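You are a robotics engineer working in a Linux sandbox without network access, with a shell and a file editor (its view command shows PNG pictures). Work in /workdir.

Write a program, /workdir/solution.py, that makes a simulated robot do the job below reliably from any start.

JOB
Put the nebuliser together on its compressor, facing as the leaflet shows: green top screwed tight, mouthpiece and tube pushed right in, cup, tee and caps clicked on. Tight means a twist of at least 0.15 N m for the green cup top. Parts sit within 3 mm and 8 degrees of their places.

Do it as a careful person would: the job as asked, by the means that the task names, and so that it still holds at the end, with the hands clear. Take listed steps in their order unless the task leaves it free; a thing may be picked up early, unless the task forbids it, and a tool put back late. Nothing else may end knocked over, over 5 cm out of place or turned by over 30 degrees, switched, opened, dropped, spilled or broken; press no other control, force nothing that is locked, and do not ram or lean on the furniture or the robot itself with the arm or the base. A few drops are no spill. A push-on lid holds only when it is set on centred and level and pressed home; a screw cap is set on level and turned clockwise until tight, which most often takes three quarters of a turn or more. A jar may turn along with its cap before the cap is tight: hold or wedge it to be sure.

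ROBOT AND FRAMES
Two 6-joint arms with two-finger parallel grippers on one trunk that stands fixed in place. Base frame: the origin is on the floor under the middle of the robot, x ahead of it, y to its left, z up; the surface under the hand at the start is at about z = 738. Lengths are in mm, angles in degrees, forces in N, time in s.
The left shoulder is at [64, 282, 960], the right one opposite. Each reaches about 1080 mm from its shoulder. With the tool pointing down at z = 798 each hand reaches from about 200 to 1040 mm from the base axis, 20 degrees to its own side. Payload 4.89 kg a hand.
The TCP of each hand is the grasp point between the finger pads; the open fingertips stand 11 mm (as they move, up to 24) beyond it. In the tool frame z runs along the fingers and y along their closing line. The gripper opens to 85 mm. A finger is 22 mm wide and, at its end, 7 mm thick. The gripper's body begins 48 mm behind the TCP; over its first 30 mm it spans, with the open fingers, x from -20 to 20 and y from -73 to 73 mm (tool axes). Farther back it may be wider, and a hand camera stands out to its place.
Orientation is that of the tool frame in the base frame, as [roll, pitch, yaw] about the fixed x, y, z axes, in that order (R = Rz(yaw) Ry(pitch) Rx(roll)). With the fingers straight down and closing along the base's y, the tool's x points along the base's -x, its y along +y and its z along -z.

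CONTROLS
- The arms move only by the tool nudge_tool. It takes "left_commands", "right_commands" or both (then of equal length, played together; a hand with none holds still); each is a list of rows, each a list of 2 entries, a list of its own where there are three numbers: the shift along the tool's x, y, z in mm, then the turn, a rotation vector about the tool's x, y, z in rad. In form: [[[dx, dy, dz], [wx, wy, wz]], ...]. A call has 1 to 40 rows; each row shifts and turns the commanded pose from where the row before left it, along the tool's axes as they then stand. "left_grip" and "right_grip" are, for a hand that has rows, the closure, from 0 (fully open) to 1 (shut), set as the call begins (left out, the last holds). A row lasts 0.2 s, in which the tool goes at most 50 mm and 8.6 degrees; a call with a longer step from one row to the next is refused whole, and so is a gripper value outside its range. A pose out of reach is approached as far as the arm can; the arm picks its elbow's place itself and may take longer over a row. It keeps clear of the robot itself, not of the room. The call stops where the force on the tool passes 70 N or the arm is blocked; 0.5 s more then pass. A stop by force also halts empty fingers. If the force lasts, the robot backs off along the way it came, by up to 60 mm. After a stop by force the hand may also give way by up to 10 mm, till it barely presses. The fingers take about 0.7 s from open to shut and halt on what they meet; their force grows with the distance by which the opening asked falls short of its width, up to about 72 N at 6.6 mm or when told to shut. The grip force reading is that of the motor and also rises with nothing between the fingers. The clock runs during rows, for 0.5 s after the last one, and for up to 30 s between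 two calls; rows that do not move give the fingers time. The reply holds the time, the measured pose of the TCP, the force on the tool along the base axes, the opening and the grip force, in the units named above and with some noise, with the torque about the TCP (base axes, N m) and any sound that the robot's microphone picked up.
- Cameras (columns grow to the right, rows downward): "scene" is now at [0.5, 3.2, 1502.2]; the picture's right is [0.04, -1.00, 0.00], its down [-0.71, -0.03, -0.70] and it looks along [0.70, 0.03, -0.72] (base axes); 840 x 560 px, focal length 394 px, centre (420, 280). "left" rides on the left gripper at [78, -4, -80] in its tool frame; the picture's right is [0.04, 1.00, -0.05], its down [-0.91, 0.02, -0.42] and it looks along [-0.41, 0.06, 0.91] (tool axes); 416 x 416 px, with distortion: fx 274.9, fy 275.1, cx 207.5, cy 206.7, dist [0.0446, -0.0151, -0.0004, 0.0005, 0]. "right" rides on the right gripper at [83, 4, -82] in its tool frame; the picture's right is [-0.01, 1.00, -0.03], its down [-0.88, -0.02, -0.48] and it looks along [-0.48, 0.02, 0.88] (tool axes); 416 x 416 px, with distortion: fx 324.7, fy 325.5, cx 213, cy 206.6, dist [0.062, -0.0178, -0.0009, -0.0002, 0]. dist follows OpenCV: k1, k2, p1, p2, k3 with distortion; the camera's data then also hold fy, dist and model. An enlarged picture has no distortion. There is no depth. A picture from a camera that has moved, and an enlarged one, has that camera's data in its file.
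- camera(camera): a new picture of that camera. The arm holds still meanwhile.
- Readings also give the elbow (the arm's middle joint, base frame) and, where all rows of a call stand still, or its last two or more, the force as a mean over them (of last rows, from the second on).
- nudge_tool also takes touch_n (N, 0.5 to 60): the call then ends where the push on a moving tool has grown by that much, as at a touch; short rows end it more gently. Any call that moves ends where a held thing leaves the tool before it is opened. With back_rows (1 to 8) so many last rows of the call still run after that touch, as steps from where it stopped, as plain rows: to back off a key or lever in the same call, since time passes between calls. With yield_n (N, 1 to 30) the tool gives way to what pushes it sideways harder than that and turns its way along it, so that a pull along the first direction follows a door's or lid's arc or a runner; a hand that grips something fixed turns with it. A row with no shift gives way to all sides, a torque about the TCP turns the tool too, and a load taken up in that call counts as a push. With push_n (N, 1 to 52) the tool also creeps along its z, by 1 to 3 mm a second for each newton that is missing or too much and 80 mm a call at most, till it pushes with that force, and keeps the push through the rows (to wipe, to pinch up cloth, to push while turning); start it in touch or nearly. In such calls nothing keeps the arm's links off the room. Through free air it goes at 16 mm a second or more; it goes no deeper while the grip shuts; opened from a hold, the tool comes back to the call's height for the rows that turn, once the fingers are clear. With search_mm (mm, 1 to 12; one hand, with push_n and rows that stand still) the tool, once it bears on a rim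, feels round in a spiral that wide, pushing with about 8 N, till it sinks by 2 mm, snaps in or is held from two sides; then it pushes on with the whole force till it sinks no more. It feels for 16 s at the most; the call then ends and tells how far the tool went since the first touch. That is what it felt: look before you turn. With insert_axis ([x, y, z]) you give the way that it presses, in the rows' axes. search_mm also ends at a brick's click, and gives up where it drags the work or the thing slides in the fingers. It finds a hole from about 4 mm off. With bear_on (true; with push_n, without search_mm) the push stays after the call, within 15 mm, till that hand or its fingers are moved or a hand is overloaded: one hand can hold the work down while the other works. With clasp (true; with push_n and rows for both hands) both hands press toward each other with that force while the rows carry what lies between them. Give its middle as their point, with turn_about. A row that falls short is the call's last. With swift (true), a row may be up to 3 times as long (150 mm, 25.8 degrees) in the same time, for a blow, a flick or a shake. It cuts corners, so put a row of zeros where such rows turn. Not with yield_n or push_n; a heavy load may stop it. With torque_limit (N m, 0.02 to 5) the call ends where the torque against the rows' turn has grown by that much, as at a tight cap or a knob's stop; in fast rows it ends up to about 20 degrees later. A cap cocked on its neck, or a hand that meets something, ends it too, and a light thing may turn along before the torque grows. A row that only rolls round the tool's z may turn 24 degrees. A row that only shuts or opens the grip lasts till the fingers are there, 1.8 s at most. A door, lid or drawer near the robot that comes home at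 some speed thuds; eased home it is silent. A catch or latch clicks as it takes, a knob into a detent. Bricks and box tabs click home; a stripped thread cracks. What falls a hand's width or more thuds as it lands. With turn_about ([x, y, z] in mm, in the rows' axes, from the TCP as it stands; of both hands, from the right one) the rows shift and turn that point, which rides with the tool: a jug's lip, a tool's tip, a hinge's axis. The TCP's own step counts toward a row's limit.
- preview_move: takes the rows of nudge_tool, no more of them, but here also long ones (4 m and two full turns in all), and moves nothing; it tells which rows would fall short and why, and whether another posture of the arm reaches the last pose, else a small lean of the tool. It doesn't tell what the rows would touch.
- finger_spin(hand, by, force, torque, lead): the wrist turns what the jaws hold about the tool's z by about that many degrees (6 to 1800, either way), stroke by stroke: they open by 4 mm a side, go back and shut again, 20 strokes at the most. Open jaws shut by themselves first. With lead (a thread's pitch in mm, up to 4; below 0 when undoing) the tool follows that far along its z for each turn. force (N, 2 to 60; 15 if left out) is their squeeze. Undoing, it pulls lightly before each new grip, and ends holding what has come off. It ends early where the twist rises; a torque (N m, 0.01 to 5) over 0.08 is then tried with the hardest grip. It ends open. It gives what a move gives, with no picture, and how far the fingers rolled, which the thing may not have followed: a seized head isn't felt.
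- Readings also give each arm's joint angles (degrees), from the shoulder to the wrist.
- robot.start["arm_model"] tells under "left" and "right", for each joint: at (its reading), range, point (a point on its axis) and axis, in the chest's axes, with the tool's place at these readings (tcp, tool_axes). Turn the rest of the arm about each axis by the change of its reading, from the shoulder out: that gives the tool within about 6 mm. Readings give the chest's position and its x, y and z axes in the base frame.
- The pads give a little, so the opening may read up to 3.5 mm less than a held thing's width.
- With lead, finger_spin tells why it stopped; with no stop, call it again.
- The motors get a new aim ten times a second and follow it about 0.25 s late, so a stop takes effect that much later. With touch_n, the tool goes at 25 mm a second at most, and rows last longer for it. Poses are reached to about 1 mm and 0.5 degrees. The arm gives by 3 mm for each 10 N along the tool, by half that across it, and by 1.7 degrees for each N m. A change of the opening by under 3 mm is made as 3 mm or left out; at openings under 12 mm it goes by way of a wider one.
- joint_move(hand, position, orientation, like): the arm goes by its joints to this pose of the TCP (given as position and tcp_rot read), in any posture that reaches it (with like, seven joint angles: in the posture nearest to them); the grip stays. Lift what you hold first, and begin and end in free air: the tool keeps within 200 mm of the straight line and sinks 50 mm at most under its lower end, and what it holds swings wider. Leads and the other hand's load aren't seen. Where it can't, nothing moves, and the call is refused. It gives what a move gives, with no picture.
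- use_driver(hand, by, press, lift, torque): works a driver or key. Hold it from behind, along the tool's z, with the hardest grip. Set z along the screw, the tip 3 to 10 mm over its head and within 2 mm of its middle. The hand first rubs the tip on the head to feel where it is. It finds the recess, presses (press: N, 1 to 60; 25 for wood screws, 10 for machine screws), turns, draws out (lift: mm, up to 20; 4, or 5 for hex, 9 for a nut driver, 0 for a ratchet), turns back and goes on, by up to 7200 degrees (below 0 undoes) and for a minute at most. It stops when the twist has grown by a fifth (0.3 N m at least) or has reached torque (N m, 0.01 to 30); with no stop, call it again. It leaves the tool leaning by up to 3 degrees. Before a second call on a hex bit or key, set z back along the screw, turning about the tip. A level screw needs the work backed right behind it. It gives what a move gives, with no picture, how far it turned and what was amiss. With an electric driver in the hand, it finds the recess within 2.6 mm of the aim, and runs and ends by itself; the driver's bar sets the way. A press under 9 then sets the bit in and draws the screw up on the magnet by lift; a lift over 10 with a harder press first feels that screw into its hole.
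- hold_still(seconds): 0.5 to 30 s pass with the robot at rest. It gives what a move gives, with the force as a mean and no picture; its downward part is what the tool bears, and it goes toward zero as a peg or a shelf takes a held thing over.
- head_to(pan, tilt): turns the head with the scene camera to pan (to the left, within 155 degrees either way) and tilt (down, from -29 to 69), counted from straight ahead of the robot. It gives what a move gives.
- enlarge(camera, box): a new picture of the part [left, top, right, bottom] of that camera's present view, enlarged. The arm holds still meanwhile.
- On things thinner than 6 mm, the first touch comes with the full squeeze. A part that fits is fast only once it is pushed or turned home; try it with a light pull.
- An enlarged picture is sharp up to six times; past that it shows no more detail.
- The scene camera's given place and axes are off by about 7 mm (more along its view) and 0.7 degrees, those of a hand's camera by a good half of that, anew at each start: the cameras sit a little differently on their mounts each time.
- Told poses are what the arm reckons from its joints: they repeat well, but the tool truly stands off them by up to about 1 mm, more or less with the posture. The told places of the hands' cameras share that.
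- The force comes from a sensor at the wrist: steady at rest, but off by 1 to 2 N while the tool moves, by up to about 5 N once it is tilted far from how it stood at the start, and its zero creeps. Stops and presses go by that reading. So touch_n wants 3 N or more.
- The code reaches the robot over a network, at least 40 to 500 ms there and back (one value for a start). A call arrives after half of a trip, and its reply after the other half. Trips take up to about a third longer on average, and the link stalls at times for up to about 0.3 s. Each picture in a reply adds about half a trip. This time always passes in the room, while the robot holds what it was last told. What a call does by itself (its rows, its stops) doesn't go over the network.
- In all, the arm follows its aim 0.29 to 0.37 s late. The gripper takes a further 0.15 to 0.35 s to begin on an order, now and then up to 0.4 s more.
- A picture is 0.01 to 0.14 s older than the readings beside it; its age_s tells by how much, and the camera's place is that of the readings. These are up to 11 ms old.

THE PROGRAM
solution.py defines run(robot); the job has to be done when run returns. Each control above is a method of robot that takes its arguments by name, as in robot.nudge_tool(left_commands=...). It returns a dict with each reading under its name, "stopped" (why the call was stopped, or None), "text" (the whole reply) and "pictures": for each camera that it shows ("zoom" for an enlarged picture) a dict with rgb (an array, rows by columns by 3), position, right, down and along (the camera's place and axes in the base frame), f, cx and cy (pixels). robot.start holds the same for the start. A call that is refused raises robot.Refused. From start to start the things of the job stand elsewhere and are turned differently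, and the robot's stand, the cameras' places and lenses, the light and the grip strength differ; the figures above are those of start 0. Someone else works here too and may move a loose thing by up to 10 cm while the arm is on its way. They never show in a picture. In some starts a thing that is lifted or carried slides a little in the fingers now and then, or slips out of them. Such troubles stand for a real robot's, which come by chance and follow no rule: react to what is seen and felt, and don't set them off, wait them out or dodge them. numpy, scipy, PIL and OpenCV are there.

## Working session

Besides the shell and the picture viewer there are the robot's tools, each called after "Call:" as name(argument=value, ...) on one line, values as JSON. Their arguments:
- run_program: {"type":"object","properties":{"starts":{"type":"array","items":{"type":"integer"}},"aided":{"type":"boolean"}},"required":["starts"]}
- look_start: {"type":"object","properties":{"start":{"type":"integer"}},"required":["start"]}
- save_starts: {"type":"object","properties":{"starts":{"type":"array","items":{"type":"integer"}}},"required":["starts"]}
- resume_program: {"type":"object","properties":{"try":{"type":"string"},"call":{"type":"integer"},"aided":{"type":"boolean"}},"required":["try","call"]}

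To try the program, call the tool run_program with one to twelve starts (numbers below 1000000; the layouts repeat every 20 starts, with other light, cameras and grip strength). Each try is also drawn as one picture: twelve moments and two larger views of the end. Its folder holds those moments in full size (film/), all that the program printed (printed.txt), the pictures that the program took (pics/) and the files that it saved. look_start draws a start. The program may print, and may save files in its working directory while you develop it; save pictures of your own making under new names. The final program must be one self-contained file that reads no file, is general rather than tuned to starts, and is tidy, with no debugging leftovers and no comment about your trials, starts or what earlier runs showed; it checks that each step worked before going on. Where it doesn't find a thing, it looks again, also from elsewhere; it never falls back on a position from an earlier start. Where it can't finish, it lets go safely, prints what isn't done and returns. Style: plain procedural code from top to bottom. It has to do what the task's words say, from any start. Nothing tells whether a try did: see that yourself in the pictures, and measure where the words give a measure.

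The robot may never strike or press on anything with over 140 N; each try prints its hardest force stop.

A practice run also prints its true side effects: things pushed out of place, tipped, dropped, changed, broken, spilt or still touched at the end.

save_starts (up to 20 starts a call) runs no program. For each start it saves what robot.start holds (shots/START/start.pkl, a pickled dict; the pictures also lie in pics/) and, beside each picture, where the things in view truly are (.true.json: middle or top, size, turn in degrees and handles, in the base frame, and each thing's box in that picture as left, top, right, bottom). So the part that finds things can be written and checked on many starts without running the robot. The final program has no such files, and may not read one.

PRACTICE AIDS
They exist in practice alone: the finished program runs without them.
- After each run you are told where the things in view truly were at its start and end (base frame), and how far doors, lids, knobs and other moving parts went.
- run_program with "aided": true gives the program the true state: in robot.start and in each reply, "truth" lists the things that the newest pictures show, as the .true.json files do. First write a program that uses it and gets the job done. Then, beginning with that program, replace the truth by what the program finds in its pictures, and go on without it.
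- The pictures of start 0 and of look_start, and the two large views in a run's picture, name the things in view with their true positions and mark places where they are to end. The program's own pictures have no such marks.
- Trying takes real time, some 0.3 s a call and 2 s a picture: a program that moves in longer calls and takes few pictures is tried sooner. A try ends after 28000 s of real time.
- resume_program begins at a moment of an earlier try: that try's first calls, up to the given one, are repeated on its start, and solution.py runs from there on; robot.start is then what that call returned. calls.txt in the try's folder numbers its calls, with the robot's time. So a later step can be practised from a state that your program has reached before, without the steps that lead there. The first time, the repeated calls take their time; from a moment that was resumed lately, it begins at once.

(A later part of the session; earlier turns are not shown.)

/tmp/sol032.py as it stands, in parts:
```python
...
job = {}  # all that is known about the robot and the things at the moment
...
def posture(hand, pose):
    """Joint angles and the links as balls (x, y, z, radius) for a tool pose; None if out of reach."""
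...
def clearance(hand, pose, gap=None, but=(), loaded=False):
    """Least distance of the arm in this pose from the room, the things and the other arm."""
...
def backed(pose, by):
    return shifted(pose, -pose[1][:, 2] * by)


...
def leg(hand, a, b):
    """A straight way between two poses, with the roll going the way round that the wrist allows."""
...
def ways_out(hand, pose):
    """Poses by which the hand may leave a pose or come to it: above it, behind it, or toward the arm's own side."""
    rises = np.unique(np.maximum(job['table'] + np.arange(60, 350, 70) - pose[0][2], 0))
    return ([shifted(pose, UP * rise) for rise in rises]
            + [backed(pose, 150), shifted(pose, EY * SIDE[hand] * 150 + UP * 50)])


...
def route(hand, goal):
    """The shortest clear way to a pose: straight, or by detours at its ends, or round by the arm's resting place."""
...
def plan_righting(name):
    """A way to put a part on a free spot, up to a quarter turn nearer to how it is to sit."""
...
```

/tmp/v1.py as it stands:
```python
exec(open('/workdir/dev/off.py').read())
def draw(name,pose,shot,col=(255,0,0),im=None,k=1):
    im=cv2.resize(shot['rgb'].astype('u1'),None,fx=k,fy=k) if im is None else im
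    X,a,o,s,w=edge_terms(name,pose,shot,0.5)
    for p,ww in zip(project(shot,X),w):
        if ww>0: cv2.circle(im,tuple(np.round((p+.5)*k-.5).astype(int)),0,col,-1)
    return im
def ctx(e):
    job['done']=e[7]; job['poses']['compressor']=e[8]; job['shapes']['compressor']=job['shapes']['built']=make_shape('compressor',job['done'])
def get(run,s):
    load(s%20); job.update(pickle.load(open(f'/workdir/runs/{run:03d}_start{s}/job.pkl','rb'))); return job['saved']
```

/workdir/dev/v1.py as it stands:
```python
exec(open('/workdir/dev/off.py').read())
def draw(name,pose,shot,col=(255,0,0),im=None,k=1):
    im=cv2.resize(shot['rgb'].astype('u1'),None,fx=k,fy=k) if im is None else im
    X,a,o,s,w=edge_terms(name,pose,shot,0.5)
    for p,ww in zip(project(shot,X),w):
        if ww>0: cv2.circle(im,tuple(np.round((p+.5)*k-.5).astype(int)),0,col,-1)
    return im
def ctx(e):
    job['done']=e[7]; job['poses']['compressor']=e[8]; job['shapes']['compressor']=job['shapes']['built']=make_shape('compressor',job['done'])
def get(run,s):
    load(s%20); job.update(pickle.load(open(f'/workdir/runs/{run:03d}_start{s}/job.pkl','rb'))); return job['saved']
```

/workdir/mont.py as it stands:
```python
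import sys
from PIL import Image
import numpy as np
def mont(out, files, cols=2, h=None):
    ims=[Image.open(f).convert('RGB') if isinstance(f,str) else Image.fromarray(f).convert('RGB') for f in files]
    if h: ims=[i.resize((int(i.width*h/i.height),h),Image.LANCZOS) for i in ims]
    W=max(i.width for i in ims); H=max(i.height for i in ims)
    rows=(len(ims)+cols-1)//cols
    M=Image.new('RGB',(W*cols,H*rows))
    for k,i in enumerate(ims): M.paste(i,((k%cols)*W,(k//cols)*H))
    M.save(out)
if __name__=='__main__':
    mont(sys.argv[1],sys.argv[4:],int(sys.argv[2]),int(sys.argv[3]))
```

View /tmp/v33.png

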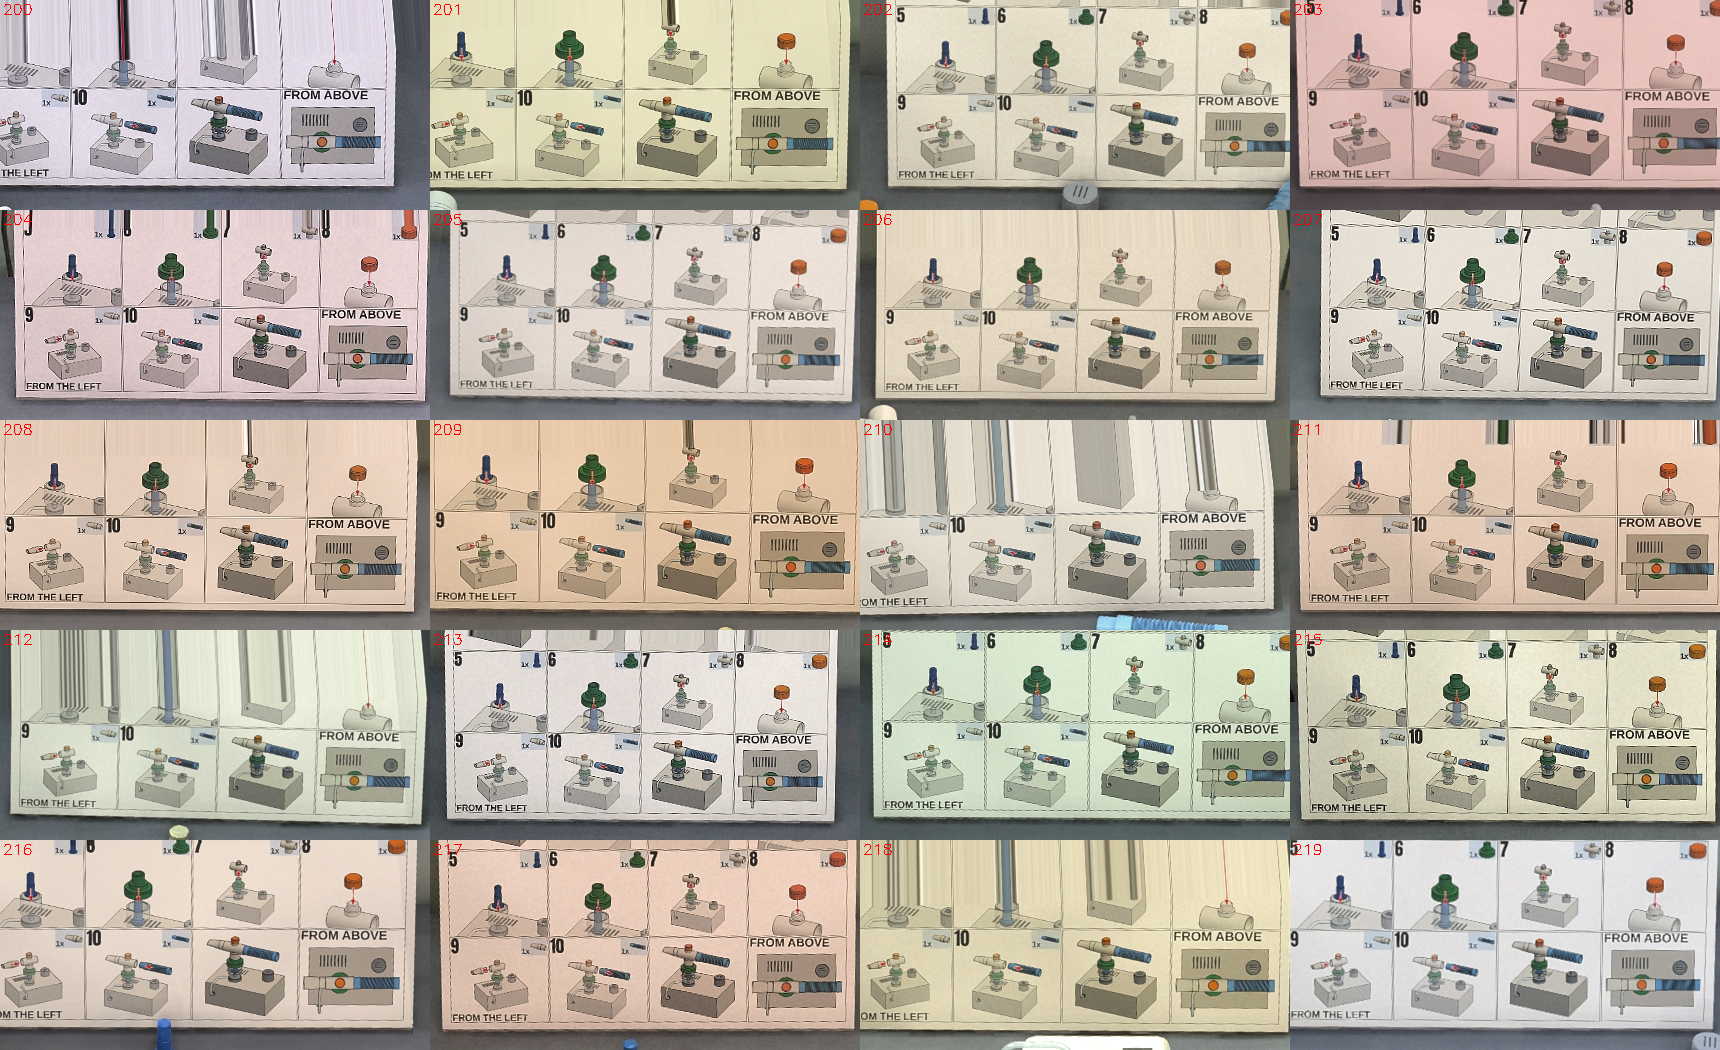

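Call:
run_program(starts=[240,241,242,233,235,236,238,239,1003,2017,30010,400019])

```text
start 240: the program ran to its end; ended at 1292 s after 1136 calls; force stops 0; side effects: none; picture: runs/033_start240/film.png
truly, at the start (base frame, mm): nebuliser compressor middle [735.0, -4.0, 781.0], turned -109.0 degrees; felt filter middle [886.0, 236.0, 747.0], turned -35.0 degrees; blue jet baffle middle [629.0, 154.0, 759.0], turned -164.0 degrees; mouthpiece middle [805.0, -335.0, 754.0], turned 44.0 degrees; ribbed tube middle [781.0, -188.0, 750.0], turned 7.0 degrees; filter cover middle [615.0, -249.0, 749.0], turned 155.0 degrees; nebuliser cup middle [609.0, -12.0, 756.0], turned 95.0 degrees; green cup top middle [605.0, 326.0, 756.0], turned -103.0 degrees; white tee piece middle [892.0, 160.0, 751.0], turned 73.0 degrees; orange valve cap middle [852.0, -136.0, 744.0], turned 153.0 degrees
truly, at the end (base frame, mm): nebuliser compressor middle [735.0, -3.0, 781.0], turned -108.0 degrees; felt filter middle [748.0, -68.0, 814.0], turned -54.0 degrees; blue jet baffle middle [738.0, 20.0, 850.0], turned -166.0 degrees; mouthpiece middle [752.0, 62.0, 900.0], turned -109.0 degrees; ribbed tube middle [716.0, -45.0, 899.0], turned -109.0 degrees; filter cover middle [748.0, -68.0, 816.0], turned -108.0 degrees; nebuliser cup middle [738.0, 20.0, 836.0], turned 96.0 degrees; green cup top middle [738.0, 20.0, 868.0], turned 85.0 degrees; white tee piece middle [738.0, 20.0, 898.0], turned 71.0 degrees; orange valve cap middle [738.0, 20.0, 923.0], turned 166.0 degrees
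cup: the cup is not where it was
The nebuliser is put together.

start 241: the program ran to its end; ended at 1516 s after 1023 calls; force stops 0; side effects: none; picture: runs/033_start241/film.png
truly, at the start (base frame, mm): nebuliser compressor middle [636.0, -14.0, 795.0], turned -98.0 degrees; felt filter middle [474.0, -253.0, 760.0], turned 64.0 degrees; blue jet baffle middle [434.0, 100.0, 772.0], turned -17.0 degrees; mouthpiece middle [486.0, -134.0, 762.0], turned 138.0 degrees; ribbed tube middle [591.0, -374.0, 763.0], turned -34.0 degrees; filter cover middle [638.0, -148.0, 762.0], turned 89.0 degrees; nebuliser cup middle [752.0, 131.0, 769.0], turned 1.0 degrees; green cup top middle [439.0, 295.0, 769.0], turned -26.0 degrees; white tee piece middle [648.0, 196.0, 779.0], turned -62.0 degrees; orange valve cap middle [561.0, 225.0, 756.0], turned 163.0 degrees; drying rack middle [689.0, -263.0, 758.0], turned 102.0 degrees; nebuliser leaflet middle [910.0, -52.0, 889.0], turned -92.0 degrees; cactus middle [929.0, -450.0, 830.0], turned -91.0 degrees
truly, at the end (base frame, mm): nebuliser compressor middle [636.0, -14.0, 795.0], turned -100.0 degrees; mouthpiece middle [644.0, 56.0, 919.0], turned -100.0 degrees; ribbed tube middle [623.0, -59.0, 919.0], turned -101.0 degrees; filter cover middle [660.0, -78.0, 831.0], turned 82.0 degrees; nebuliser cup middle [636.0, 11.0, 852.0], turned -179.0 degrees; green cup top middle [636.0, 11.0, 885.0], turned 83.0 degrees; white tee piece middle [636.0, 11.0, 917.0], turned -100.0 degrees; orange valve cap middle [636.0, 11.0, 943.0], turned 137.0 degrees
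The nebuliser is put together.

start 242: the program ran to its end; ended at 1718 s after 1289 calls; force stops 0; side effects: none; picture: runs/033_start242/film.png
truly, at the start (base frame, mm): nebuliser compressor middle [647.0, -8.0, 791.0], turned 143.0 degrees; felt filter middle [587.0, -193.0, 754.0], turned -42.0 degrees; blue jet baffle middle [506.0, 406.0, 767.0], turned -29.0 degrees; mouthpiece middle [708.0, -247.0, 762.0], turned -95.0 degrees; ribbed tube middle [863.0, -151.0, 757.0], turned 151.0 degrees; filter cover middle [879.0, 36.0, 756.0], turned -10.0 degrees; nebuliser cup middle [527.0, 139.0, 769.0], turned -82.0 degrees; green cup top middle [541.0, 256.0, 763.0], turned 28.0 degrees; white tee piece middle [660.0, 212.0, 758.0], turned -58.0 degrees; orange valve cap middle [859.0, 242.0, 749.0], turned -176.0 degrees; drying rack middle [736.0, -281.0, 751.0], turned -95.0 degrees
truly, at the end (base frame, mm): nebuliser compressor middle [648.0, -7.0, 791.0], turned 143.0 degrees; blue jet baffle middle [671.0, -19.0, 870.0], turned -64.0 degrees; mouthpiece middle [712.0, -50.0, 927.0], turned 142.0 degrees; ribbed tube middle [611.0, 29.0, 927.0], turned 142.0 degrees; filter cover middle [574.0, 3.0, 831.0], turned -37.0 degrees; nebuliser cup middle [672.0, -19.0, 854.0], turned -85.0 degrees; green cup top middle [672.0, -19.0, 890.0], turned -145.0 degrees; white tee piece middle [672.0, -19.0, 925.0], turned -38.0 degrees; orange valve cap middle [672.0, -19.0, 954.0], turned 163.0 degrees
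top: the top did not get tight
top: the top did not get tight
The nebuliser is put together.

start 233: the program ran to its end; ended at 1414 s after 1162 calls; force stops 0; side effects: none; picture: runs/033_start233/film.png
truly, at the start (base frame, mm): nebuliser compressor middle [707.0, 60.0, 792.0], turned -106.0 degrees; felt filter middle [493.0, -85.0, 758.0], turned -178.0 degrees; blue jet baffle middle [547.0, 228.0, 770.0], turned -106.0 degrees; mouthpiece middle [749.0, -120.0, 766.0], turned -76.0 degrees; ribbed tube middle [865.0, -142.0, 764.0], turned 164.0 degrees; filter cover middle [592.0, 458.0, 760.0], turned 170.0 degrees; nebuliser cup middle [517.0, 57.0, 767.0], turned -49.0 degrees; green cup top middle [578.0, -90.0, 767.0], turned -14.0 degrees; white tee piece middle [716.0, 313.0, 762.0], turned 92.0 degrees; orange valve cap middle [864.0, 375.0, 754.0], turned 116.0 degrees; drying rack middle [784.0, -140.0, 756.0], turned -76.0 degrees
truly, at the end (base frame, mm): nebuliser compressor middle [699.0, 137.0, 792.0], turned -108.0 degrees; blue jet baffle middle [702.0, 161.0, 864.0], turned -109.0 degrees; mouthpiece middle [716.0, 205.0, 916.0], turned -107.0 degrees; ribbed tube middle [682.0, 93.0, 917.0], turned -107.0 degrees; filter cover middle [714.0, 70.0, 829.0], turned 72.0 degrees; nebuliser cup middle [702.0, 161.0, 850.0], turned -33.0 degrees; green cup top middle [702.0, 161.0, 883.0], turned 174.0 degrees; white tee piece middle [702.0, 161.0, 914.0], turned 73.0 degrees; orange valve cap middle [702.0, 161.0, 940.0], turned 98.0 degrees
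filter: the compressor is not measured well
The nebuliser is put together.

start 235: the program ran to its end; ended at 1485 s after 1003 calls; force stops 0; side effects: none; picture: runs/033_start235/film.png
truly, at the start (base frame, mm): nebuliser compressor middle [618.0, -19.0, 791.0], turned -173.0 degrees; felt filter middle [765.0, 177.0, 758.0], turned -111.0 degrees; blue jet baffle middle [468.0, 196.0, 769.0], turned -157.0 degrees; mouthpiece middle [668.0, -278.0, 764.0], turned -21.0 degrees; ribbed tube middle [831.0, -278.0, 760.0], turned -179.0 degrees; filter cover middle [722.0, -114.0, 759.0], turned 19.0 degrees; nebuliser cup middle [504.0, 294.0, 766.0], turned 41.0 degrees; green cup top middle [382.0, 226.0, 766.0], turned -40.0 degrees; white tee piece middle [576.0, 165.0, 761.0], turned -104.0 degrees; orange valve cap middle [460.0, -132.0, 754.0], turned 95.0 degrees; drying rack middle [700.0, -231.0, 756.0], turned -82.0 degrees; nebuliser leaflet middle [916.0, 142.0, 878.0], turned -93.0 degrees
truly, at the end (base frame, mm): nebuliser compressor middle [618.0, -19.0, 791.0], turned -173.0 degrees; felt filter middle [565.0, -60.0, 824.0], turned -89.0 degrees; mouthpiece middle [685.0, -7.0, 911.0], turned -173.0 degrees; ribbed tube middle [572.0, -20.0, 911.0], turned -173.0 degrees; filter cover middle [565.0, -59.0, 826.0], turned 7.0 degrees; nebuliser cup middle [640.0, -12.0, 846.0], turned 143.0 degrees; green cup top middle [640.0, -12.0, 878.0], turned 180.0 degrees; white tee piece middle [640.0, -12.0, 909.0], turned -173.0 degrees; orange valve cap middle [640.0, -12.0, 934.0], turned 102.0 degrees
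filter: the filter is not where it was
The nebuliser is put together.

start 236: the program ran to its end; ended at 588 s after 523 calls; force stops 0; side effects: none; picture: runs/033_start236/film.png
truly, at the start (base frame, mm): nebuliser compressor middle [667.0, -128.0, 785.0], turned -8.0 degrees; felt filter middle [758.0, 147.0, 751.0], turned 49.0 degrees; blue jet baffle middle [841.0, -41.0, 762.0], turned -127.0 degrees; mouthpiece middle [779.0, -196.0, 753.0], turned -102.0 degrees; ribbed tube middle [746.0, -315.0, 753.0], turned 86.0 degrees; filter cover middle [463.0, -64.0, 753.0], turned 69.0 degrees; nebuliser cup middle [702.0, 58.0, 760.0], turned -109.0 degrees; green cup top middle [624.0, 172.0, 759.0], turned 80.0 degrees; white tee piece middle [602.0, 293.0, 769.0], turned -175.0 degrees; orange valve cap middle [669.0, -242.0, 747.0], turned -103.0 degrees; drying rack middle [658.0, -355.0, 749.0], turned -79.0 degrees
truly, at the end (base frame, mm): nebuliser compressor middle [667.0, -128.0, 785.0], turned -8.0 degrees; felt filter middle [730.0, -104.0, 819.0], turned 26.0 degrees; blue jet baffle middle [841.0, -41.0, 762.0], turned -127.0 degrees; mouthpiece middle [779.0, -196.0, 753.0], turned -102.0 degrees; ribbed tube middle [746.0, -315.0, 753.0], turned 86.0 degrees; filter cover middle [730.0, -104.0, 821.0], turned -9.0 degrees; nebuliser cup middle [702.0, 58.0, 760.0], turned -109.0 degrees; green cup top middle [624.0, 172.0, 759.0], turned 80.0 degrees; white tee piece middle [602.0, 293.0, 769.0], turned -175.0 degrees; orange valve cap middle [669.0, -242.0, 747.0], turned -103.0 degrees
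cup: no clear way for the left hand
cup: no clear way for the left hand
cup: no clear way for the left hand
cup: no clear way for the left hand
cup: no clear way for the left hand
cup: no clear way for the left hand
cup: no clear way for the left hand
cup: no clear way for the left hand
Not done: cup, baffle, top, tee, cap, mouthpiece, tube, last check of the top

start 238: the program ran to its end; ended at 1686 s after 1144 calls; force stops 0; side effects: none; picture: runs/033_start238/film.png
truly, at the start (base frame, mm): nebuliser compressor middle [777.0, -66.0, 784.0], turned 177.0 degrees; felt filter middle [581.0, 193.0, 748.0], turned 127.0 degrees; blue jet baffle middle [690.0, 137.0, 760.0], turned 173.0 degrees; mouthpiece middle [753.0, -279.0, 755.0], turned -33.0 degrees; ribbed tube middle [885.0, -356.0, 751.0], turned 52.0 degrees; filter cover middle [685.0, -360.0, 750.0], turned 115.0 degrees; nebuliser cup middle [799.0, 453.0, 757.0], turned -115.0 degrees; green cup top middle [570.0, -286.0, 757.0], turned -32.0 degrees; white tee piece middle [740.0, 93.0, 752.0], turned -105.0 degrees; orange valve cap middle [890.0, 125.0, 744.0], turned -53.0 degrees; drying rack middle [806.0, -253.0, 746.0], turned -95.0 degrees
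truly, at the end (base frame, mm): nebuliser compressor middle [778.0, -68.0, 784.0], turned 173.0 degrees; felt filter middle [712.0, -97.0, 821.0], turned 120.0 degrees; blue jet baffle middle [803.0, -66.0, 860.0], turned 150.0 degrees; mouthpiece middle [853.0, -72.0, 916.0], turned 173.0 degrees; ribbed tube middle [729.0, -58.0, 916.0], turned 173.0 degrees; filter cover middle [711.0, -96.0, 823.0], turned 175.0 degrees; nebuliser cup middle [804.0, -67.0, 845.0], turned 144.0 degrees; green cup top middle [804.0, -67.0, 880.0], turned -157.0 degrees; white tee piece middle [804.0, -67.0, 913.0], turned 173.0 degrees; orange valve cap middle [804.0, -67.0, 941.0], turned -73.0 degrees
The nebuliser is put together.

start 239: the program ran to its end; ended at 1402 s after 1183 calls; force stops 0; side effects: none; picture: runs/033_start239/film.png
truly, at the start (base frame, mm): nebuliser compressor middle [640.0, 49.0, 780.0], turned -98.0 degrees; felt filter middle [826.0, 23.0, 744.0], turned -115.0 degrees; blue jet baffle middle [498.0, 135.0, 757.0], turned -167.0 degrees; mouthpiece middle [638.0, -257.0, 747.0], turned -105.0 degrees; ribbed tube middle [793.0, -68.0, 747.0], turned 26.0 degrees; filter cover middle [900.0, -216.0, 746.0], turned 170.0 degrees; nebuliser cup middle [774.0, 278.0, 754.0], turned -124.0 degrees; green cup top middle [606.0, 345.0, 753.0], turned -139.0 degrees; white tee piece middle [817.0, 206.0, 749.0], turned 8.0 degrees; orange valve cap middle [675.0, 391.0, 740.0], turned 152.0 degrees; drying rack middle [730.0, -247.0, 742.0], turned -106.0 degrees
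truly, at the end (base frame, mm): nebuliser compressor middle [640.0, 50.0, 780.0], turned -99.0 degrees; felt filter middle [665.0, -16.0, 815.0], turned -124.0 degrees; mouthpiece middle [648.0, 121.0, 906.0], turned -99.0 degrees; ribbed tube middle [628.0, 3.0, 906.0], turned -100.0 degrees; filter cover middle [665.0, -16.0, 817.0], turned -100.0 degrees; nebuliser cup middle [640.0, 75.0, 838.0], turned 155.0 degrees; green cup top middle [640.0, 75.0, 872.0], turned -28.0 degrees; white tee piece middle [640.0, 75.0, 904.0], turned -99.0 degrees; orange valve cap middle [640.0, 75.0, 931.0], turned 115.0 degrees
cover: the cover is not where it was
The nebuliser is put together.

start 1003: the program ran to its end; ended at 1288 s after 1144 calls; force stops 0; side effects: none; picture: runs/033_start1003/film.png
truly, at the start (base frame, mm): nebuliser compressor middle [709.0, 54.0, 792.0], turned 107.0 degrees; felt filter middle [762.0, 352.0, 755.0], turned 63.0 degrees; blue jet baffle middle [483.0, 100.0, 768.0], turned -85.0 degrees; mouthpiece middle [702.0, -116.0, 760.0], turned -136.0 degrees; ribbed tube middle [878.0, -236.0, 758.0], turned 106.0 degrees; filter cover middle [670.0, 412.0, 757.0], turned -89.0 degrees; nebuliser cup middle [435.0, 212.0, 765.0], turned 16.0 degrees; green cup top middle [686.0, 279.0, 764.0], turned 96.0 degrees; white tee piece middle [797.0, 293.0, 759.0], turned -102.0 degrees; orange valve cap middle [559.0, 122.0, 751.0], turned 7.0 degrees; drying rack middle [685.0, -220.0, 753.0], turned -57.0 degrees
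truly, at the end (base frame, mm): nebuliser compressor middle [796.0, 65.0, 792.0], turned 104.0 degrees; felt filter middle [745.0, 119.0, 829.0], turned 32.0 degrees; mouthpiece middle [818.0, -7.0, 925.0], turned 104.0 degrees; ribbed tube middle [788.0, 115.0, 924.0], turned 104.0 degrees; filter cover middle [745.0, 118.0, 831.0], turned -76.0 degrees; nebuliser cup middle [806.0, 41.0, 853.0], turned -24.0 degrees; green cup top middle [806.0, 41.0, 889.0], turned -64.0 degrees; white tee piece middle [806.0, 41.0, 922.0], turned -76.0 degrees; orange valve cap middle [806.0, 41.0, 951.0], turned 8.0 degrees
filter: the compressor is not measured well
The nebuliser is put together.

start 2017: the program ran to its end; ended at 1270 s after 1135 calls; force stops 0; side effects: none; picture: runs/033_start2017/film.png
truly, at the start (base frame, mm): nebuliser compressor middle [685.0, 6.0, 794.0], turned 124.0 degrees; felt filter middle [857.0, 82.0, 759.0], turned 54.0 degrees; blue jet baffle middle [845.0, 133.0, 771.0], turned 112.0 degrees; mouthpiece middle [833.0, -57.0, 761.0], turned 83.0 degrees; ribbed tube middle [912.0, -176.0, 762.0], turned 51.0 degrees; filter cover middle [492.0, -2.0, 761.0], turned -145.0 degrees; nebuliser cup middle [710.0, 444.0, 768.0], turned 177.0 degrees; green cup top middle [566.0, 153.0, 768.0], turned 45.0 degrees; white tee piece middle [655.0, 226.0, 763.0], turned 65.0 degrees; orange valve cap middle [754.0, 258.0, 755.0], turned -163.0 degrees; drying rack middle [774.0, -216.0, 757.0], turned -81.0 degrees
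truly, at the end (base frame, mm): nebuliser compressor middle [687.0, 9.0, 794.0], turned 120.0 degrees; felt filter middle [627.0, 44.0, 830.0], turned 38.0 degrees; blue jet baffle middle [704.0, -10.0, 868.0], turned 82.0 degrees; mouthpiece middle [728.0, -51.0, 921.0], turned 121.0 degrees; ribbed tube middle [667.0, 53.0, 921.0], turned 120.0 degrees; filter cover middle [626.0, 44.0, 832.0], turned -60.0 degrees; nebuliser cup middle [703.0, -10.0, 853.0], turned 179.0 degrees; green cup top middle [703.0, -10.0, 887.0], turned 124.0 degrees; white tee piece middle [703.0, -10.0, 919.0], turned 121.0 degrees; orange valve cap middle [703.0, -10.0, 946.0], turned 168.0 degrees
The nebuliser is put together.

start 30010: the program ran to its end; ended at 1418 s after 1146 calls; force stops 0; side effects: none; picture: runs/033_start30010/film.png
truly, at the start (base frame, mm): nebuliser compressor middle [680.0, -77.0, 785.0], turned -4.0 degrees; felt filter middle [522.0, -287.0, 748.0], turned -129.0 degrees; blue jet baffle middle [599.0, 97.0, 761.0], turned 121.0 degrees; mouthpiece middle [668.0, -311.0, 753.0], turned -80.0 degrees; ribbed tube middle [902.0, -173.0, 751.0], turned -107.0 degrees; filter cover middle [809.0, -152.0, 750.0], turned 145.0 degrees; nebuliser cup middle [632.0, 383.0, 758.0], turned 125.0 degrees; green cup top middle [525.0, 150.0, 757.0], turned 130.0 degrees; white tee piece middle [807.0, 84.0, 752.0], turned 156.0 degrees; orange valve cap middle [700.0, 240.0, 744.0], turned -147.0 degrees; drying rack middle [715.0, -389.0, 746.0], turned -59.0 degrees
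truly, at the end (base frame, mm): nebuliser compressor middle [724.0, -43.0, 785.0], turned -1.0 degrees; mouthpiece middle [648.0, -46.0, 919.0], turned -1.0 degrees; ribbed tube middle [775.0, -49.0, 919.0], turned -1.0 degrees; filter cover middle [789.0, -8.0, 825.0], turned -179.0 degrees; nebuliser cup middle [698.0, -47.0, 847.0], turned -29.0 degrees; green cup top middle [698.0, -47.0, 883.0], turned -85.0 degrees; white tee piece middle [698.0, -47.0, 917.0], turned 179.0 degrees; orange valve cap middle [698.0, -47.0, 945.0], turned -164.0 degrees
filter: the compressor is not measured well
The nebuliser is put together.

start 400019: the program ran to its end; ended at 1774 s after 1301 calls; force stops 0; side effects: none; picture: runs/033_start400019/film.png
truly, at the start (base frame, mm): nebuliser compressor middle [640.0, 49.0, 780.0], turned -98.0 degrees; felt filter middle [826.0, 23.0, 744.0], turned -115.0 degrees; blue jet baffle middle [498.0, 135.0, 757.0], turned -167.0 degrees; mouthpiece middle [604.0, -248.0, 747.0], turned -112.0 degrees; ribbed tube middle [793.0, -68.0, 747.0], turned 26.0 degrees; filter cover middle [900.0, -216.0, 746.0], turned 170.0 degrees; nebuliser cup middle [774.0, 278.0, 754.0], turned -124.0 degrees; green cup top middle [606.0, 345.0, 753.0], turned -139.0 degrees; white tee piece middle [817.0, 206.0, 749.0], turned 8.0 degrees; orange valve cap middle [675.0, 391.0, 740.0], turned 152.0 degrees; drying rack middle [730.0, -247.0, 742.0], turned -106.0 degrees
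truly, at the end (base frame, mm): nebuliser compressor middle [636.0, 57.0, 780.0], turned -100.0 degrees; mouthpiece middle [645.0, 130.0, 905.0], turned -101.0 degrees; ribbed tube middle [623.0, 11.0, 906.0], turned -100.0 degrees; filter cover middle [659.0, -9.0, 817.0], turned -104.0 degrees; nebuliser cup middle [636.0, 82.0, 838.0], turned -180.0 degrees; green cup top middle [636.0, 82.0, 872.0], turned -20.0 degrees; white tee piece middle [636.0, 82.0, 904.0], turned -100.0 degrees; orange valve cap middle [636.0, 82.0, 931.0], turned 127.0 degrees
cup: the compressor is not where it was
The nebuliser is put together.
```

```bash
cd /workdir; tail -32 runs/033_start236/log.txt | cut -c1-200; tail -12 runs/033_start236/calls.txt; awk '{print $4}' runs/033_start236/calls.txt | tail -250 | uniq -c | tail -12
```

```text
   rec baffle scene 1 [841. -41. 741.] -> [847.3 -43.9 763.1] (0, -1) 0.78 col 0.87 0.1s
   rec tube scene 1 [ 746. -315.  741.] -> [ 753.  -318.1  754. ] (90, 176) 0.80 col 0.84 0.7s
   rec tee scene 1 [603. 293. 741.] -> [607.8 290.1 769.3] (0, 5) 0.75 col 0.76 0.6s
   rec mouthpiece scene 1 [ 780. -197.  741.] -> [ 773.5 -217.4  753.2] (101, 80) 0.41 col 0.44 0.5s
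   rec mouthpiece right 2 [ 780. -197.  741.] -> [ 779.5 -196.8  753.3] (101, 168) 0.78 col 0.90 1.2s
   rec cup scene 1 [703.  58. 741.] -> [709.   55.3 759.8] (90, 161) 0.74 col 0.96 0.1s
  plan cup True none 0.1s
  plan 480 cup transfer left lean 44>46 tip [ 0.1 -5.4 19.2] room 8.0
cup: no clear way for the left hand
   rec cap scene 1 [ 669. -242.  742.] -> [ 675.9 -244.7  747.9] (0, 0) 0.74 col 0.90 0.1s
   rec top scene 1 [624. 172. 741.] -> [629.9 169.1 759.8] (0, 0) 0.75 col 0.85 0.2s
   rec baffle scene 1 [841. -41. 741.] -> [847.4 -43.9 763.1] (0, -1) 0.78 col 0.87 0.1s
   rec tube scene 1 [ 746. -315.  741.] -> [ 753.  -318.1  754. ] (90, 176) 0.80 col 0.84 0.6s
   rec tee scene 1 [603. 293. 741.] -> [607.7 290.1 769.3] (0, 5) 0.76 col 0.75 0.6s
   rec mouthpiece scene 1 [ 779. -197.  741.] -> [ 774.7 -217.   758. ] (110, 80) 0.45 col 0.57 0.7s
   rec mouthpiece right 2 [ 779. -197.  741.] -> [ 779.5 -196.6  753.1] (100, 168) 0.78 col 0.87 1.3s
   rec cup scene 1 [703.  58. 741.] -> [709.   55.3 759.8] (90, 161) 0.73 col 0.96 0.1s
  plan cup True none 0.1s
  plan 501 cup transfer left lean 44>46 tip [ 0.1 -5.4 19.2] room 8.0
cup: no clear way for the left hand
   rec cap scene 1 [ 669. -242.  742.] -> [ 675.9 -244.7  747.9] (0, 0) 0.73 col 0.90 0.1s
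   rec top scene 1 [624. 172. 741.] -> [629.9 169.1 759.8] (0, 0) 0.75 col 0.85 0.2s
   rec baffle scene 1 [841. -41. 741.] -> [847.2 -44.  763.1] (0, -1) 0.78 col 0.87 0.1s
   rec tube scene 1 [ 746. -315.  741.] -> [ 753.  -318.1  754. ] (90, 176) 0.80 col 0.84 0.6s
   rec tee scene 1 [603. 293. 741.] -> [607.7 290.1 769.3] (0, 5) 0.75 col 0.75 0.6s
   rec mouthpiece scene 1 [ 780. -197.  741.] -> [ 775.2 -217.1  757.7] (110, 80) 0.47 col 0.57 0.6s
   rec mouthpiece right 2 [ 780. -197.  741.] -> [ 779.4 -196.8  753.5] (101, 168) 0.79 col 0.88 1.2s
   rec cup scene 1 [703.  58. 741.] -> [709.   55.3 759.8] (90, 162) 0.74 col 0.95 0.2s
  plan cup True none 0.1s
  plan 522 cup transfer left lean 44>46 tip [ 0.1 -5.4 19.2] room 8.0
cup: no clear way for the left hand
Not done: cup, baffle, top, tee, cap, mouthpiece, tube, last check of the top
512 575.9 s nudge_tool
513 576.9 s nudge_tool
514 577.0 s enlarge
515 577.3 s preview_move
516 577.5 s preview_move
517 580.7 s nudge_tool
518 581.8 s nudge_tool
519 581.9 s enlarge
520 583.5 s preview_move
521 583.7 s preview_move
522 587.1 s nudge_tool
523 588.4 s nudge_tool
      2 preview_move
      2 nudge_tool
      1 camera
      6 enlarge
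      2 preview_move
      2 nudge_tool
      1 enlarge
      2 preview_move
      2 nudge_tool
      1 enlarge
      2 preview_move
      2 nudge_tool
```

```bash
cd /workdir; sed -n '/DONE baffle/,/DONE top/p' runs/033_start242/log.txt | grep -v -E "   rec|has_slid|follow_comp" | cut -c1-110 | awk '/ roll /{printf "%s/%s/%s ", $2,$4,$6; next}{print "\n" $0}' | grep -v '^$'
```

```text
DONE baffle 497 533.6 
  plan 500 top seat left lean 0>0 tip [-0.  0.  2.] room 8.0
   fit take top d [0. 0. 0.] [ 0.  -0.   0.7] 0.74 
  grip top -1.1 34.9
   fit take top d [-0.4 -0.6  0. ] [0.  0.  0.7] 0.78 
  adv 547 7 short 4.9 F 8.5 aside 2.8
30/0.00/4.7 30/0.03/4.5 30/0.03/4.0 -180/-0.01/4.8 30/0.02/4.6 30/0.04/4.4 30/0.03/4.2 30/0.03/4.0 30/0.02/3.8 30/0.02/3.5 -180/0.00/3.8 30/0.03/3.6 30/0.02/3.3 30/0.03/3.1 30/0.03/2.9 30/0.01/2.6 30/0.05/2.1 -180/0.03/3.1 30/0.05/3.2 30/0.20/3.0 1/0.19/3.0 1/0.19/3.0 1/0.21/3.0 1/0.21/3.0 1/0.19/3.0 1/0.18/2.9 1/0.46/2.9 -60/-0.02/3.4 30/0.05/3.2 
   ! 591 stopped in row 13 (left hand): the torque grew by the amount asked; the commanded pose is now the mea
30/0.07/2.9 1/0.52/2.9 -60/-0.03/3.4 30/0.05/3.1 
   ! 595 stopped in row 13 (left hand): the torque grew by the amount asked; the commanded pose is now the mea
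30/0.02/2.9 1/0.49/2.9 -60/-0.03/3.4 30/0.02/3.1 
   ! 599 stopped in row 14 (left hand): the torque grew by the amount asked; the commanded pose is now the mea
30/0.05/2.9 1/0.47/2.9 -60/-0.03/3.4 30/0.02/3.1 
   ! 603 stopped in row 14 (left hand): the torque grew by the amount asked; the commanded pose is now the mea
30/0.05/2.9 1/0.50/2.9 -60/-0.02/3.4 30/0.05/3.1 
   ! 607 stopped in row 14 (left hand): the torque grew by the amount asked; the commanded pose is now the mea
30/0.05/2.9 1/0.52/2.9 -60/-0.01/3.4 30/0.05/3.1 
   ! 611 stopped in row 14 (left hand): the torque grew by the amount asked; the commanded pose is now the mea
30/0.03/2.9 1/0.48/2.9 -60/-0.01/3.4 30/0.03/3.1 
   ! 615 stopped in row 14 (left hand): the torque grew by the amount asked; the commanded pose is now the mea
30/0.04/2.9 1/0.49/2.9 -60/0.00/3.4 30/0.02/3.1 
   ! 619 stopped in row 10 (left hand): the torque grew by the amount asked; the commanded pose is now the mea
30/-0.16/2.9 1/0.16/2.9 1/0.19/2.9 1/0.19/2.9 1/0.19/2.9 1/0.18/2.9 1/0.19/2.9 1/0.49/2.9 -60/0.00/3.4 30/0.04/3.1 
   ! 629 stopped in row 13 (left hand): the torque grew by the amount asked; the commanded pose is now the mea
30/0.06/2.9 1/0.57/2.9 -60/-0.01/3.4 30/0.05/3.1 
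top: the top did not get tight
  plan 659 top seat right lean 0>0 tip [0. 0. 2.] room 8.0
   fit take top d [ 2.5 -0.   0. ] [-0.  -0.   3.4] 0.68 
  grip top 0.2 47.2
   fit take top d [0.6 0.  0. ] [-0. -0.  2.] 0.58 
  adv 675 7 short 3.0 F 8.5 aside 1.5
   ! 676 stopped in row 13 (right hand): the torque grew by the amount asked; the commanded pose is now the me
30/0.05/2.8 1/0.45/2.8 1/0.78/2.8 -60/-0.04/3.4 30/0.02/2.9 
   ! 681 stopped in row 14 (right hand): the torque grew by the amount asked; the commanded pose is now the me
30/0.03/2.8 1/0.58/2.8 -60/-0.03/3.3 30/-0.01/3.0 
   ! 685 stopped in row 11 (right hand): the torque grew by the amount asked; the commanded pose is now the me
30/-0.17/2.7 1/0.14/2.7 1/0.20/2.6 1/0.18/2.6 1/0.20/2.6 1/0.45/2.6 1/0.79/2.6 -60/-0.03/3.1 30/0.02/2.8 
   ! 694 stopped in row 14 (right hand): the torque grew by the amount asked; the commanded pose is now the me
30/0.01/2.7 1/0.49/2.7 -60/-0.03/3.3 30/0.03/3.0 
   ! 698 stopped in row 14 (right hand): the torque grew by the amount asked; the commanded pose is now the me
30/0.01/2.7 1/0.47/2.7 -60/-0.03/3.2 30/0.01/2.8 30/0.17/2.8 1/0.46/2.8 -60/-0.03/3.1 30/0.02/2.8 
   ! 706 stopped in row 14 (right hand): the torque grew by the amount asked; the commanded pose is now the me
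30/0.03/2.8 1/0.42/2.8 1/1.04/2.8 -60/-0.02/3.2 30/0.00/2.9 
   ! 711 stopped in row 14 (right hand): the torque grew by the amount asked; the commanded pose is now the me
30/0.04/2.8 1/0.42/2.8 1/1.02/2.8 -60/-0.02/3.1 30/0.01/2.8 
   ! 716 stopped in row 14 (right hand): the torque grew by the amount asked; the commanded pose is now the me
30/0.05/2.6 1/0.49/2.6 -60/-0.03/3.2 30/0.03/3.1 30/0.17/2.9 1/0.55/2.9 -60/-0.03/3.4 30/0.00/3.1 
   ! 724 stopped in row 12 (right hand): the torque grew by the amount asked; the commanded pose is now the me
30/-0.20/2.9 1/0.19/2.9 1/0.18/2.8 1/0.16/2.8 1/0.17/2.8 1/0.66/2.8 -60/-0.04/3.2 30/0.00/2.9 
   ! 732 stopped in row 11 (right hand): the torque grew by the amount asked; the commanded pose is now the me
30/-0.17/2.8 1/0.18/2.8 1/0.15/2.7 1/0.18/2.7 1/0.17/2.7 1/0.17/2.7 1/0.17/2.7 1/0.23/2.7 1/0.79/2.7 -60/-0.03/3.3 30/0.00/3.0 
   ! 743 stopped in row 10 (right hand): the torque grew by the amount asked; the commanded pose is now the me
30/-0.15/2.6 1/0.13/2.6 1/0.16/2.6 1/0.20/2.6 1/0.18/2.6 1/0.16/2.6 1/0.14/2.6 1/0.25/2.6 1/0.80/2.6 -60/-0.04/3.2 30/-0.01/2.9 
   ! 754 stopped in row 12 (right hand): the torque grew by the amount asked; the commanded pose is now the me
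30/-0.17/2.8 1/0.13/2.8 1/0.18/2.8 1/0.68/2.8 -60/0.01/3.1 30/0.00/2.8 
   ! 760 stopped in row 11 (right hand): the torque grew by the amount asked; the commanded pose is now the me
30/-0.20/2.6 1/0.17/2.7 1/0.17/2.6 1/0.15/2.6 1/0.18/2.6 1/0.15/2.6 1/0.15/2.6 1/0.17/2.6 1/0.54/2.6 -60/-0.03/3.5 30/0.01/3.2 30/0.15/2.6 1/0.39/2.6 1/0.63/2.6 -60/-0.03/3.4 30/0.01/3.1 
   ! 776 stopped in row 13 (right hand): the torque grew by the amount asked; the commanded pose is now the me
30/0.03/2.7 1/0.46/2.8 -60/-0.02/3.1 30/0.01/2.8 30/0.18/2.7 1/0.58/2.7 -60/-0.04/3.2 30/0.01/2.9 
top: the top did not get tight
  plan 809 top seat left lean 1>1 tip [-0.1  0.2  2.5] room 8.0
   fit take top d [0.4 1.7 0. ] [-0.  -0.   1.8] 0.65 
  grip top -0.6 40.9
   fit take top d [0.2 0.2 0. ] [-0.  -0.1  5.7] 0.61 
  adv 825 7 short 2.9 F 8.0 aside 1.4
   ! 826 stopped in row 13 (left hand): the torque grew by the amount asked; the commanded pose is now the mea
30/-0.18/2.5 1/0.17/2.5 1/0.57/2.5 
   fit inspect top d [ 0.1 -0.  -0.1] [0.2 0.3 1.9] 0.66 [0.  0.1 0.1] ax [-0.3 -0.2] yaw 11.5
   fit inspect top d [ 0.5 -0.   2.3] [0.3 0.3 2.4] 0.67 [0.  0.1 0.1] ax [-0.3 -0.2] yaw 11.0
   fit inspect top d [ 1.4 -1.6  2.2] [-0.5  2.1  2.2] 0.66 [0.1 0.1 0.1] ax [-0.4 -0.3] yaw 11.3
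DONE top 840 1197.3 
```

```bash
cd /workdir; cat dev/off.py; cat dev/t8.py; cat > /tmp/v34.py <<'E'
exec(open('/workdir/dev/v1.py').read())
S=get(33,236)
in_reach=lambda h,p:True
job['failed']=[]
print(job['room'].keys(), job['aim']['left'][0],job['aim']['right'][0], job['table'])
h,g,w,goal=plan_righting('cup')
goal=backed(g,50); print(h,goal, posture(h,goal)[0], posture(h,job['aim'][h])[0], job['arm'][h]['range'])
print(route(h,goal) is None)
for p in ways_out(h,goal): print(p[0].round(),clearance(h,p), None if posture(h,p) is None else posture(h,p)[0].round())
for p in leg(h,job['aim'][h],goal): print(p[0].round(),p[1][:,2].round(2),round(clearance(h,p)), None if posture(h,p) is None else posture(h,p)[0].round())
E
python /tmp/v34.py
```

```text
import pickle,json,time,sys
sys.path.insert(0,'/workdir')
from mont import mont
for f in 'p0_head p1_arm p2_fit p3_find p4_hand p5_run dbg'.split(): exec(compile(open(f'/workdir/dev/{f}.py').read(),f,'exec'))
class Fake: pass
def load(s):
    r=Fake(); r.start=pickle.load(open(f'/workdir/shots/{s}/start.pkl','rb')); begin(r)
    T={}
    for c in('scene','right','left'):
        for t in json.load(open(f'/workdir/shots/{s}/pics/000_{c}.true.json'))['things']: T[TN.get(t['name'],t['name'])]=t
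    return T
def yaw_of(R): return np.degrees(np.arctan2(R[1,0],R[0,0]))
exec(open('/workdir/dev/off.py').read())
def why(hand,pose):
    balls = arm_balls(hand, pose, reading(hand, 'finger_gap'))
    if balls is None: return 'reach'
    balls[:, 3] += np.clip(balls[:, 3] - 10, 0, 45) * 0.3
    balls = np.vstack([balls, load_balls(hand, pose)])
    o={n:(room_left(balls[:,:3],blocks_of(n,p))-balls[:,3]) for n,p in job['poses'].items()}
    o.update({n:(room_left(balls[:,:3],[b])-balls[:,3]) for n,b in job['room'].items()})
    n=min(o,key=lambda n:o[n].min()); other = arm_balls(OTHER[hand], job['aim'][OTHER[hand]], 85)
    return n,round(o[n].min()),o[n].argmin(),balls[o[n].argmin()].round(),round(ball_gap(balls,other))
def rdebug(hand,goal):
    here = job['aim'][hand]
    ends = [(pose[0], min(clearance(hand, pose, loaded=True) - 3, 10)) for pose in (here, goal)]; print(ends)
    ways = [[goal]]
    for rise in (60, 130, 200, 270, 340):
        over = [shifted(pose, UP * max(job['table'] + rise - pose[0][2], 0)) for pose in (here, goal)]
        ways.append(over + [goal])
    ways += [[way[0], resting_pose(hand), way[1], goal] for way in ways[2:]]
    for way in ways:
        legs = [leg(hand, a, b) for a, b in zip([here] + way, way)]
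        if None in legs: print('none',[l is None for l in legs]); continue
        poses = [pose for part in legs for pose in part]
        for i,pose in enumerate(poses):
            need=min(min(c + 0.15 * norm((pose[0] - P)[:2]) for P, c in ends), 25)
            if clearance(hand, pose, loaded=True) <= need: print(i,len(poses),pose[0].round(),round(need),why(hand,pose)); break
if __name__=='__main__':
  for s in (8,):
    load(s); job.update(pickle.load(open(f'runs/018_start{s}/job_cap.pkl','rb'))); job['aim']={h:resting_pose(h) for h in HANDS}
    n='mouthpiece'; w=plan_seating(n)
    h,g,wd,goal=w; job['held'][h]=n,compose(inverse(g),job['poses'].pop(n)); job['aim'][h]=shifted(g,UP*40)
    job['readings'][h+'_finger_gap']=wd;job['readings'][OTHER[h]+'_finger_gap']=38
    t=tool_for(h,goal); o=goal[1][:,2]
    rdebug(h,shifted(t,o*34+UP*60))
dict_keys(['table', 'side wall', 'back wall', 'leaflet']) [ 400.    270.   1161.19] [ 400.   -330.   1161.19] 741.1883977880423
  plan 0 cup transfer left lean 44>46 tip [ 0.1 -5.4 19.2] room 8.0
left (array([718.29, 101.68, 806.63]), array([[ 0.23,  0.95, -0.23],
       [ 0.68, -0.33, -0.65],
       [-0.69, -0.01, -0.72]])) [   2.07   47.43   80.12  111.39   48.5  -112.85] [  2.67 -19.66 103.37  83.7   90.     2.67] [[-170.  170.]
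 [ -95.  112.]
 [   2.  164.]
 [ -66.  273.]
 [-170.  170.]
 [-175.  175.]]
True
[718. 102. 807.] 18.826390274762502 [   2.   47.   80.  111.   48. -113.]
[718. 102. 871.] 18.826390274762502 [   2.   42.   78.  105.   48. -113.]
[718. 102. 941.] 18.826390274762502 [   2.   38.   75.   97.   48. -113.]
[ 718.  102. 1011.] 18.826390274762502 [   2.   35.   69.   88.   48. -113.]
[ 718.  102. 1081.] 18.826390274762502 [   2.   33.   61.   79.   48. -113.]
[753. 200. 915.] -67.48598876508996 [  -6.   42.   70.   90.   51. -122.]
[718. 252. 857.] -106.85076796766046 [ -10.   41.   81.   96.   53. -127.]
[ 421.  259. 1138.] [-0.02 -0.05 -1.  ] 39 [  2. -16. 105.  87.  87.  -5.]
[ 442.  248. 1114.] [-0.03 -0.1  -0.99] 36 [  2. -13. 105.  91.  84. -12.]
[ 464.  236. 1090.] [-0.05 -0.14 -0.99] 34 [  2.  -9. 106.  94.  82. -20.]
[ 485.  225. 1067.] [-0.07 -0.19 -0.98] 32 [  2.  -5. 106.  97.  79. -27.]
[ 506.  214. 1043.] [-0.08 -0.24 -0.97] 30 [  2.  -1. 106. 100.  76. -35.]
[ 527.  203. 1019.] [-0.1  -0.28 -0.95] 28 [  2.   3. 105. 103.  73. -43.]
[549. 191. 996.] [-0.12 -0.33 -0.94] 26 [  2.   8. 104. 105.  71. -50.]
[570. 180. 972.] [-0.13 -0.38 -0.92] 24 [  2.  13. 103. 108.  68. -58.]
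[591. 169. 948.] [-0.15 -0.42 -0.9 ] 23 [  2.  17. 101. 110.  65. -66.]
[612. 158. 925.] [-0.16 -0.46 -0.87] 21 [  2.  22.  99. 111.  62. -73.]
[633. 147. 901.] [-0.18 -0.5  -0.85] 20 [  2.  27.  96. 112.  59. -81.]
[655. 135. 878.] [-0.19 -0.54 -0.82] 19 [  2.  32.  93. 113.  57. -89.]
[676. 124. 854.] [-0.21 -0.58 -0.79] 19 [  2.  37.  89. 113.  54. -97.]
[697. 113. 830.] [-0.22 -0.62 -0.75] 19 [   2.   42.   85.  112.   51. -105.]
[718. 102. 807.] [-0.23 -0.65 -0.72] 19 [   2.   47.   80.  111.   48. -113.]
```

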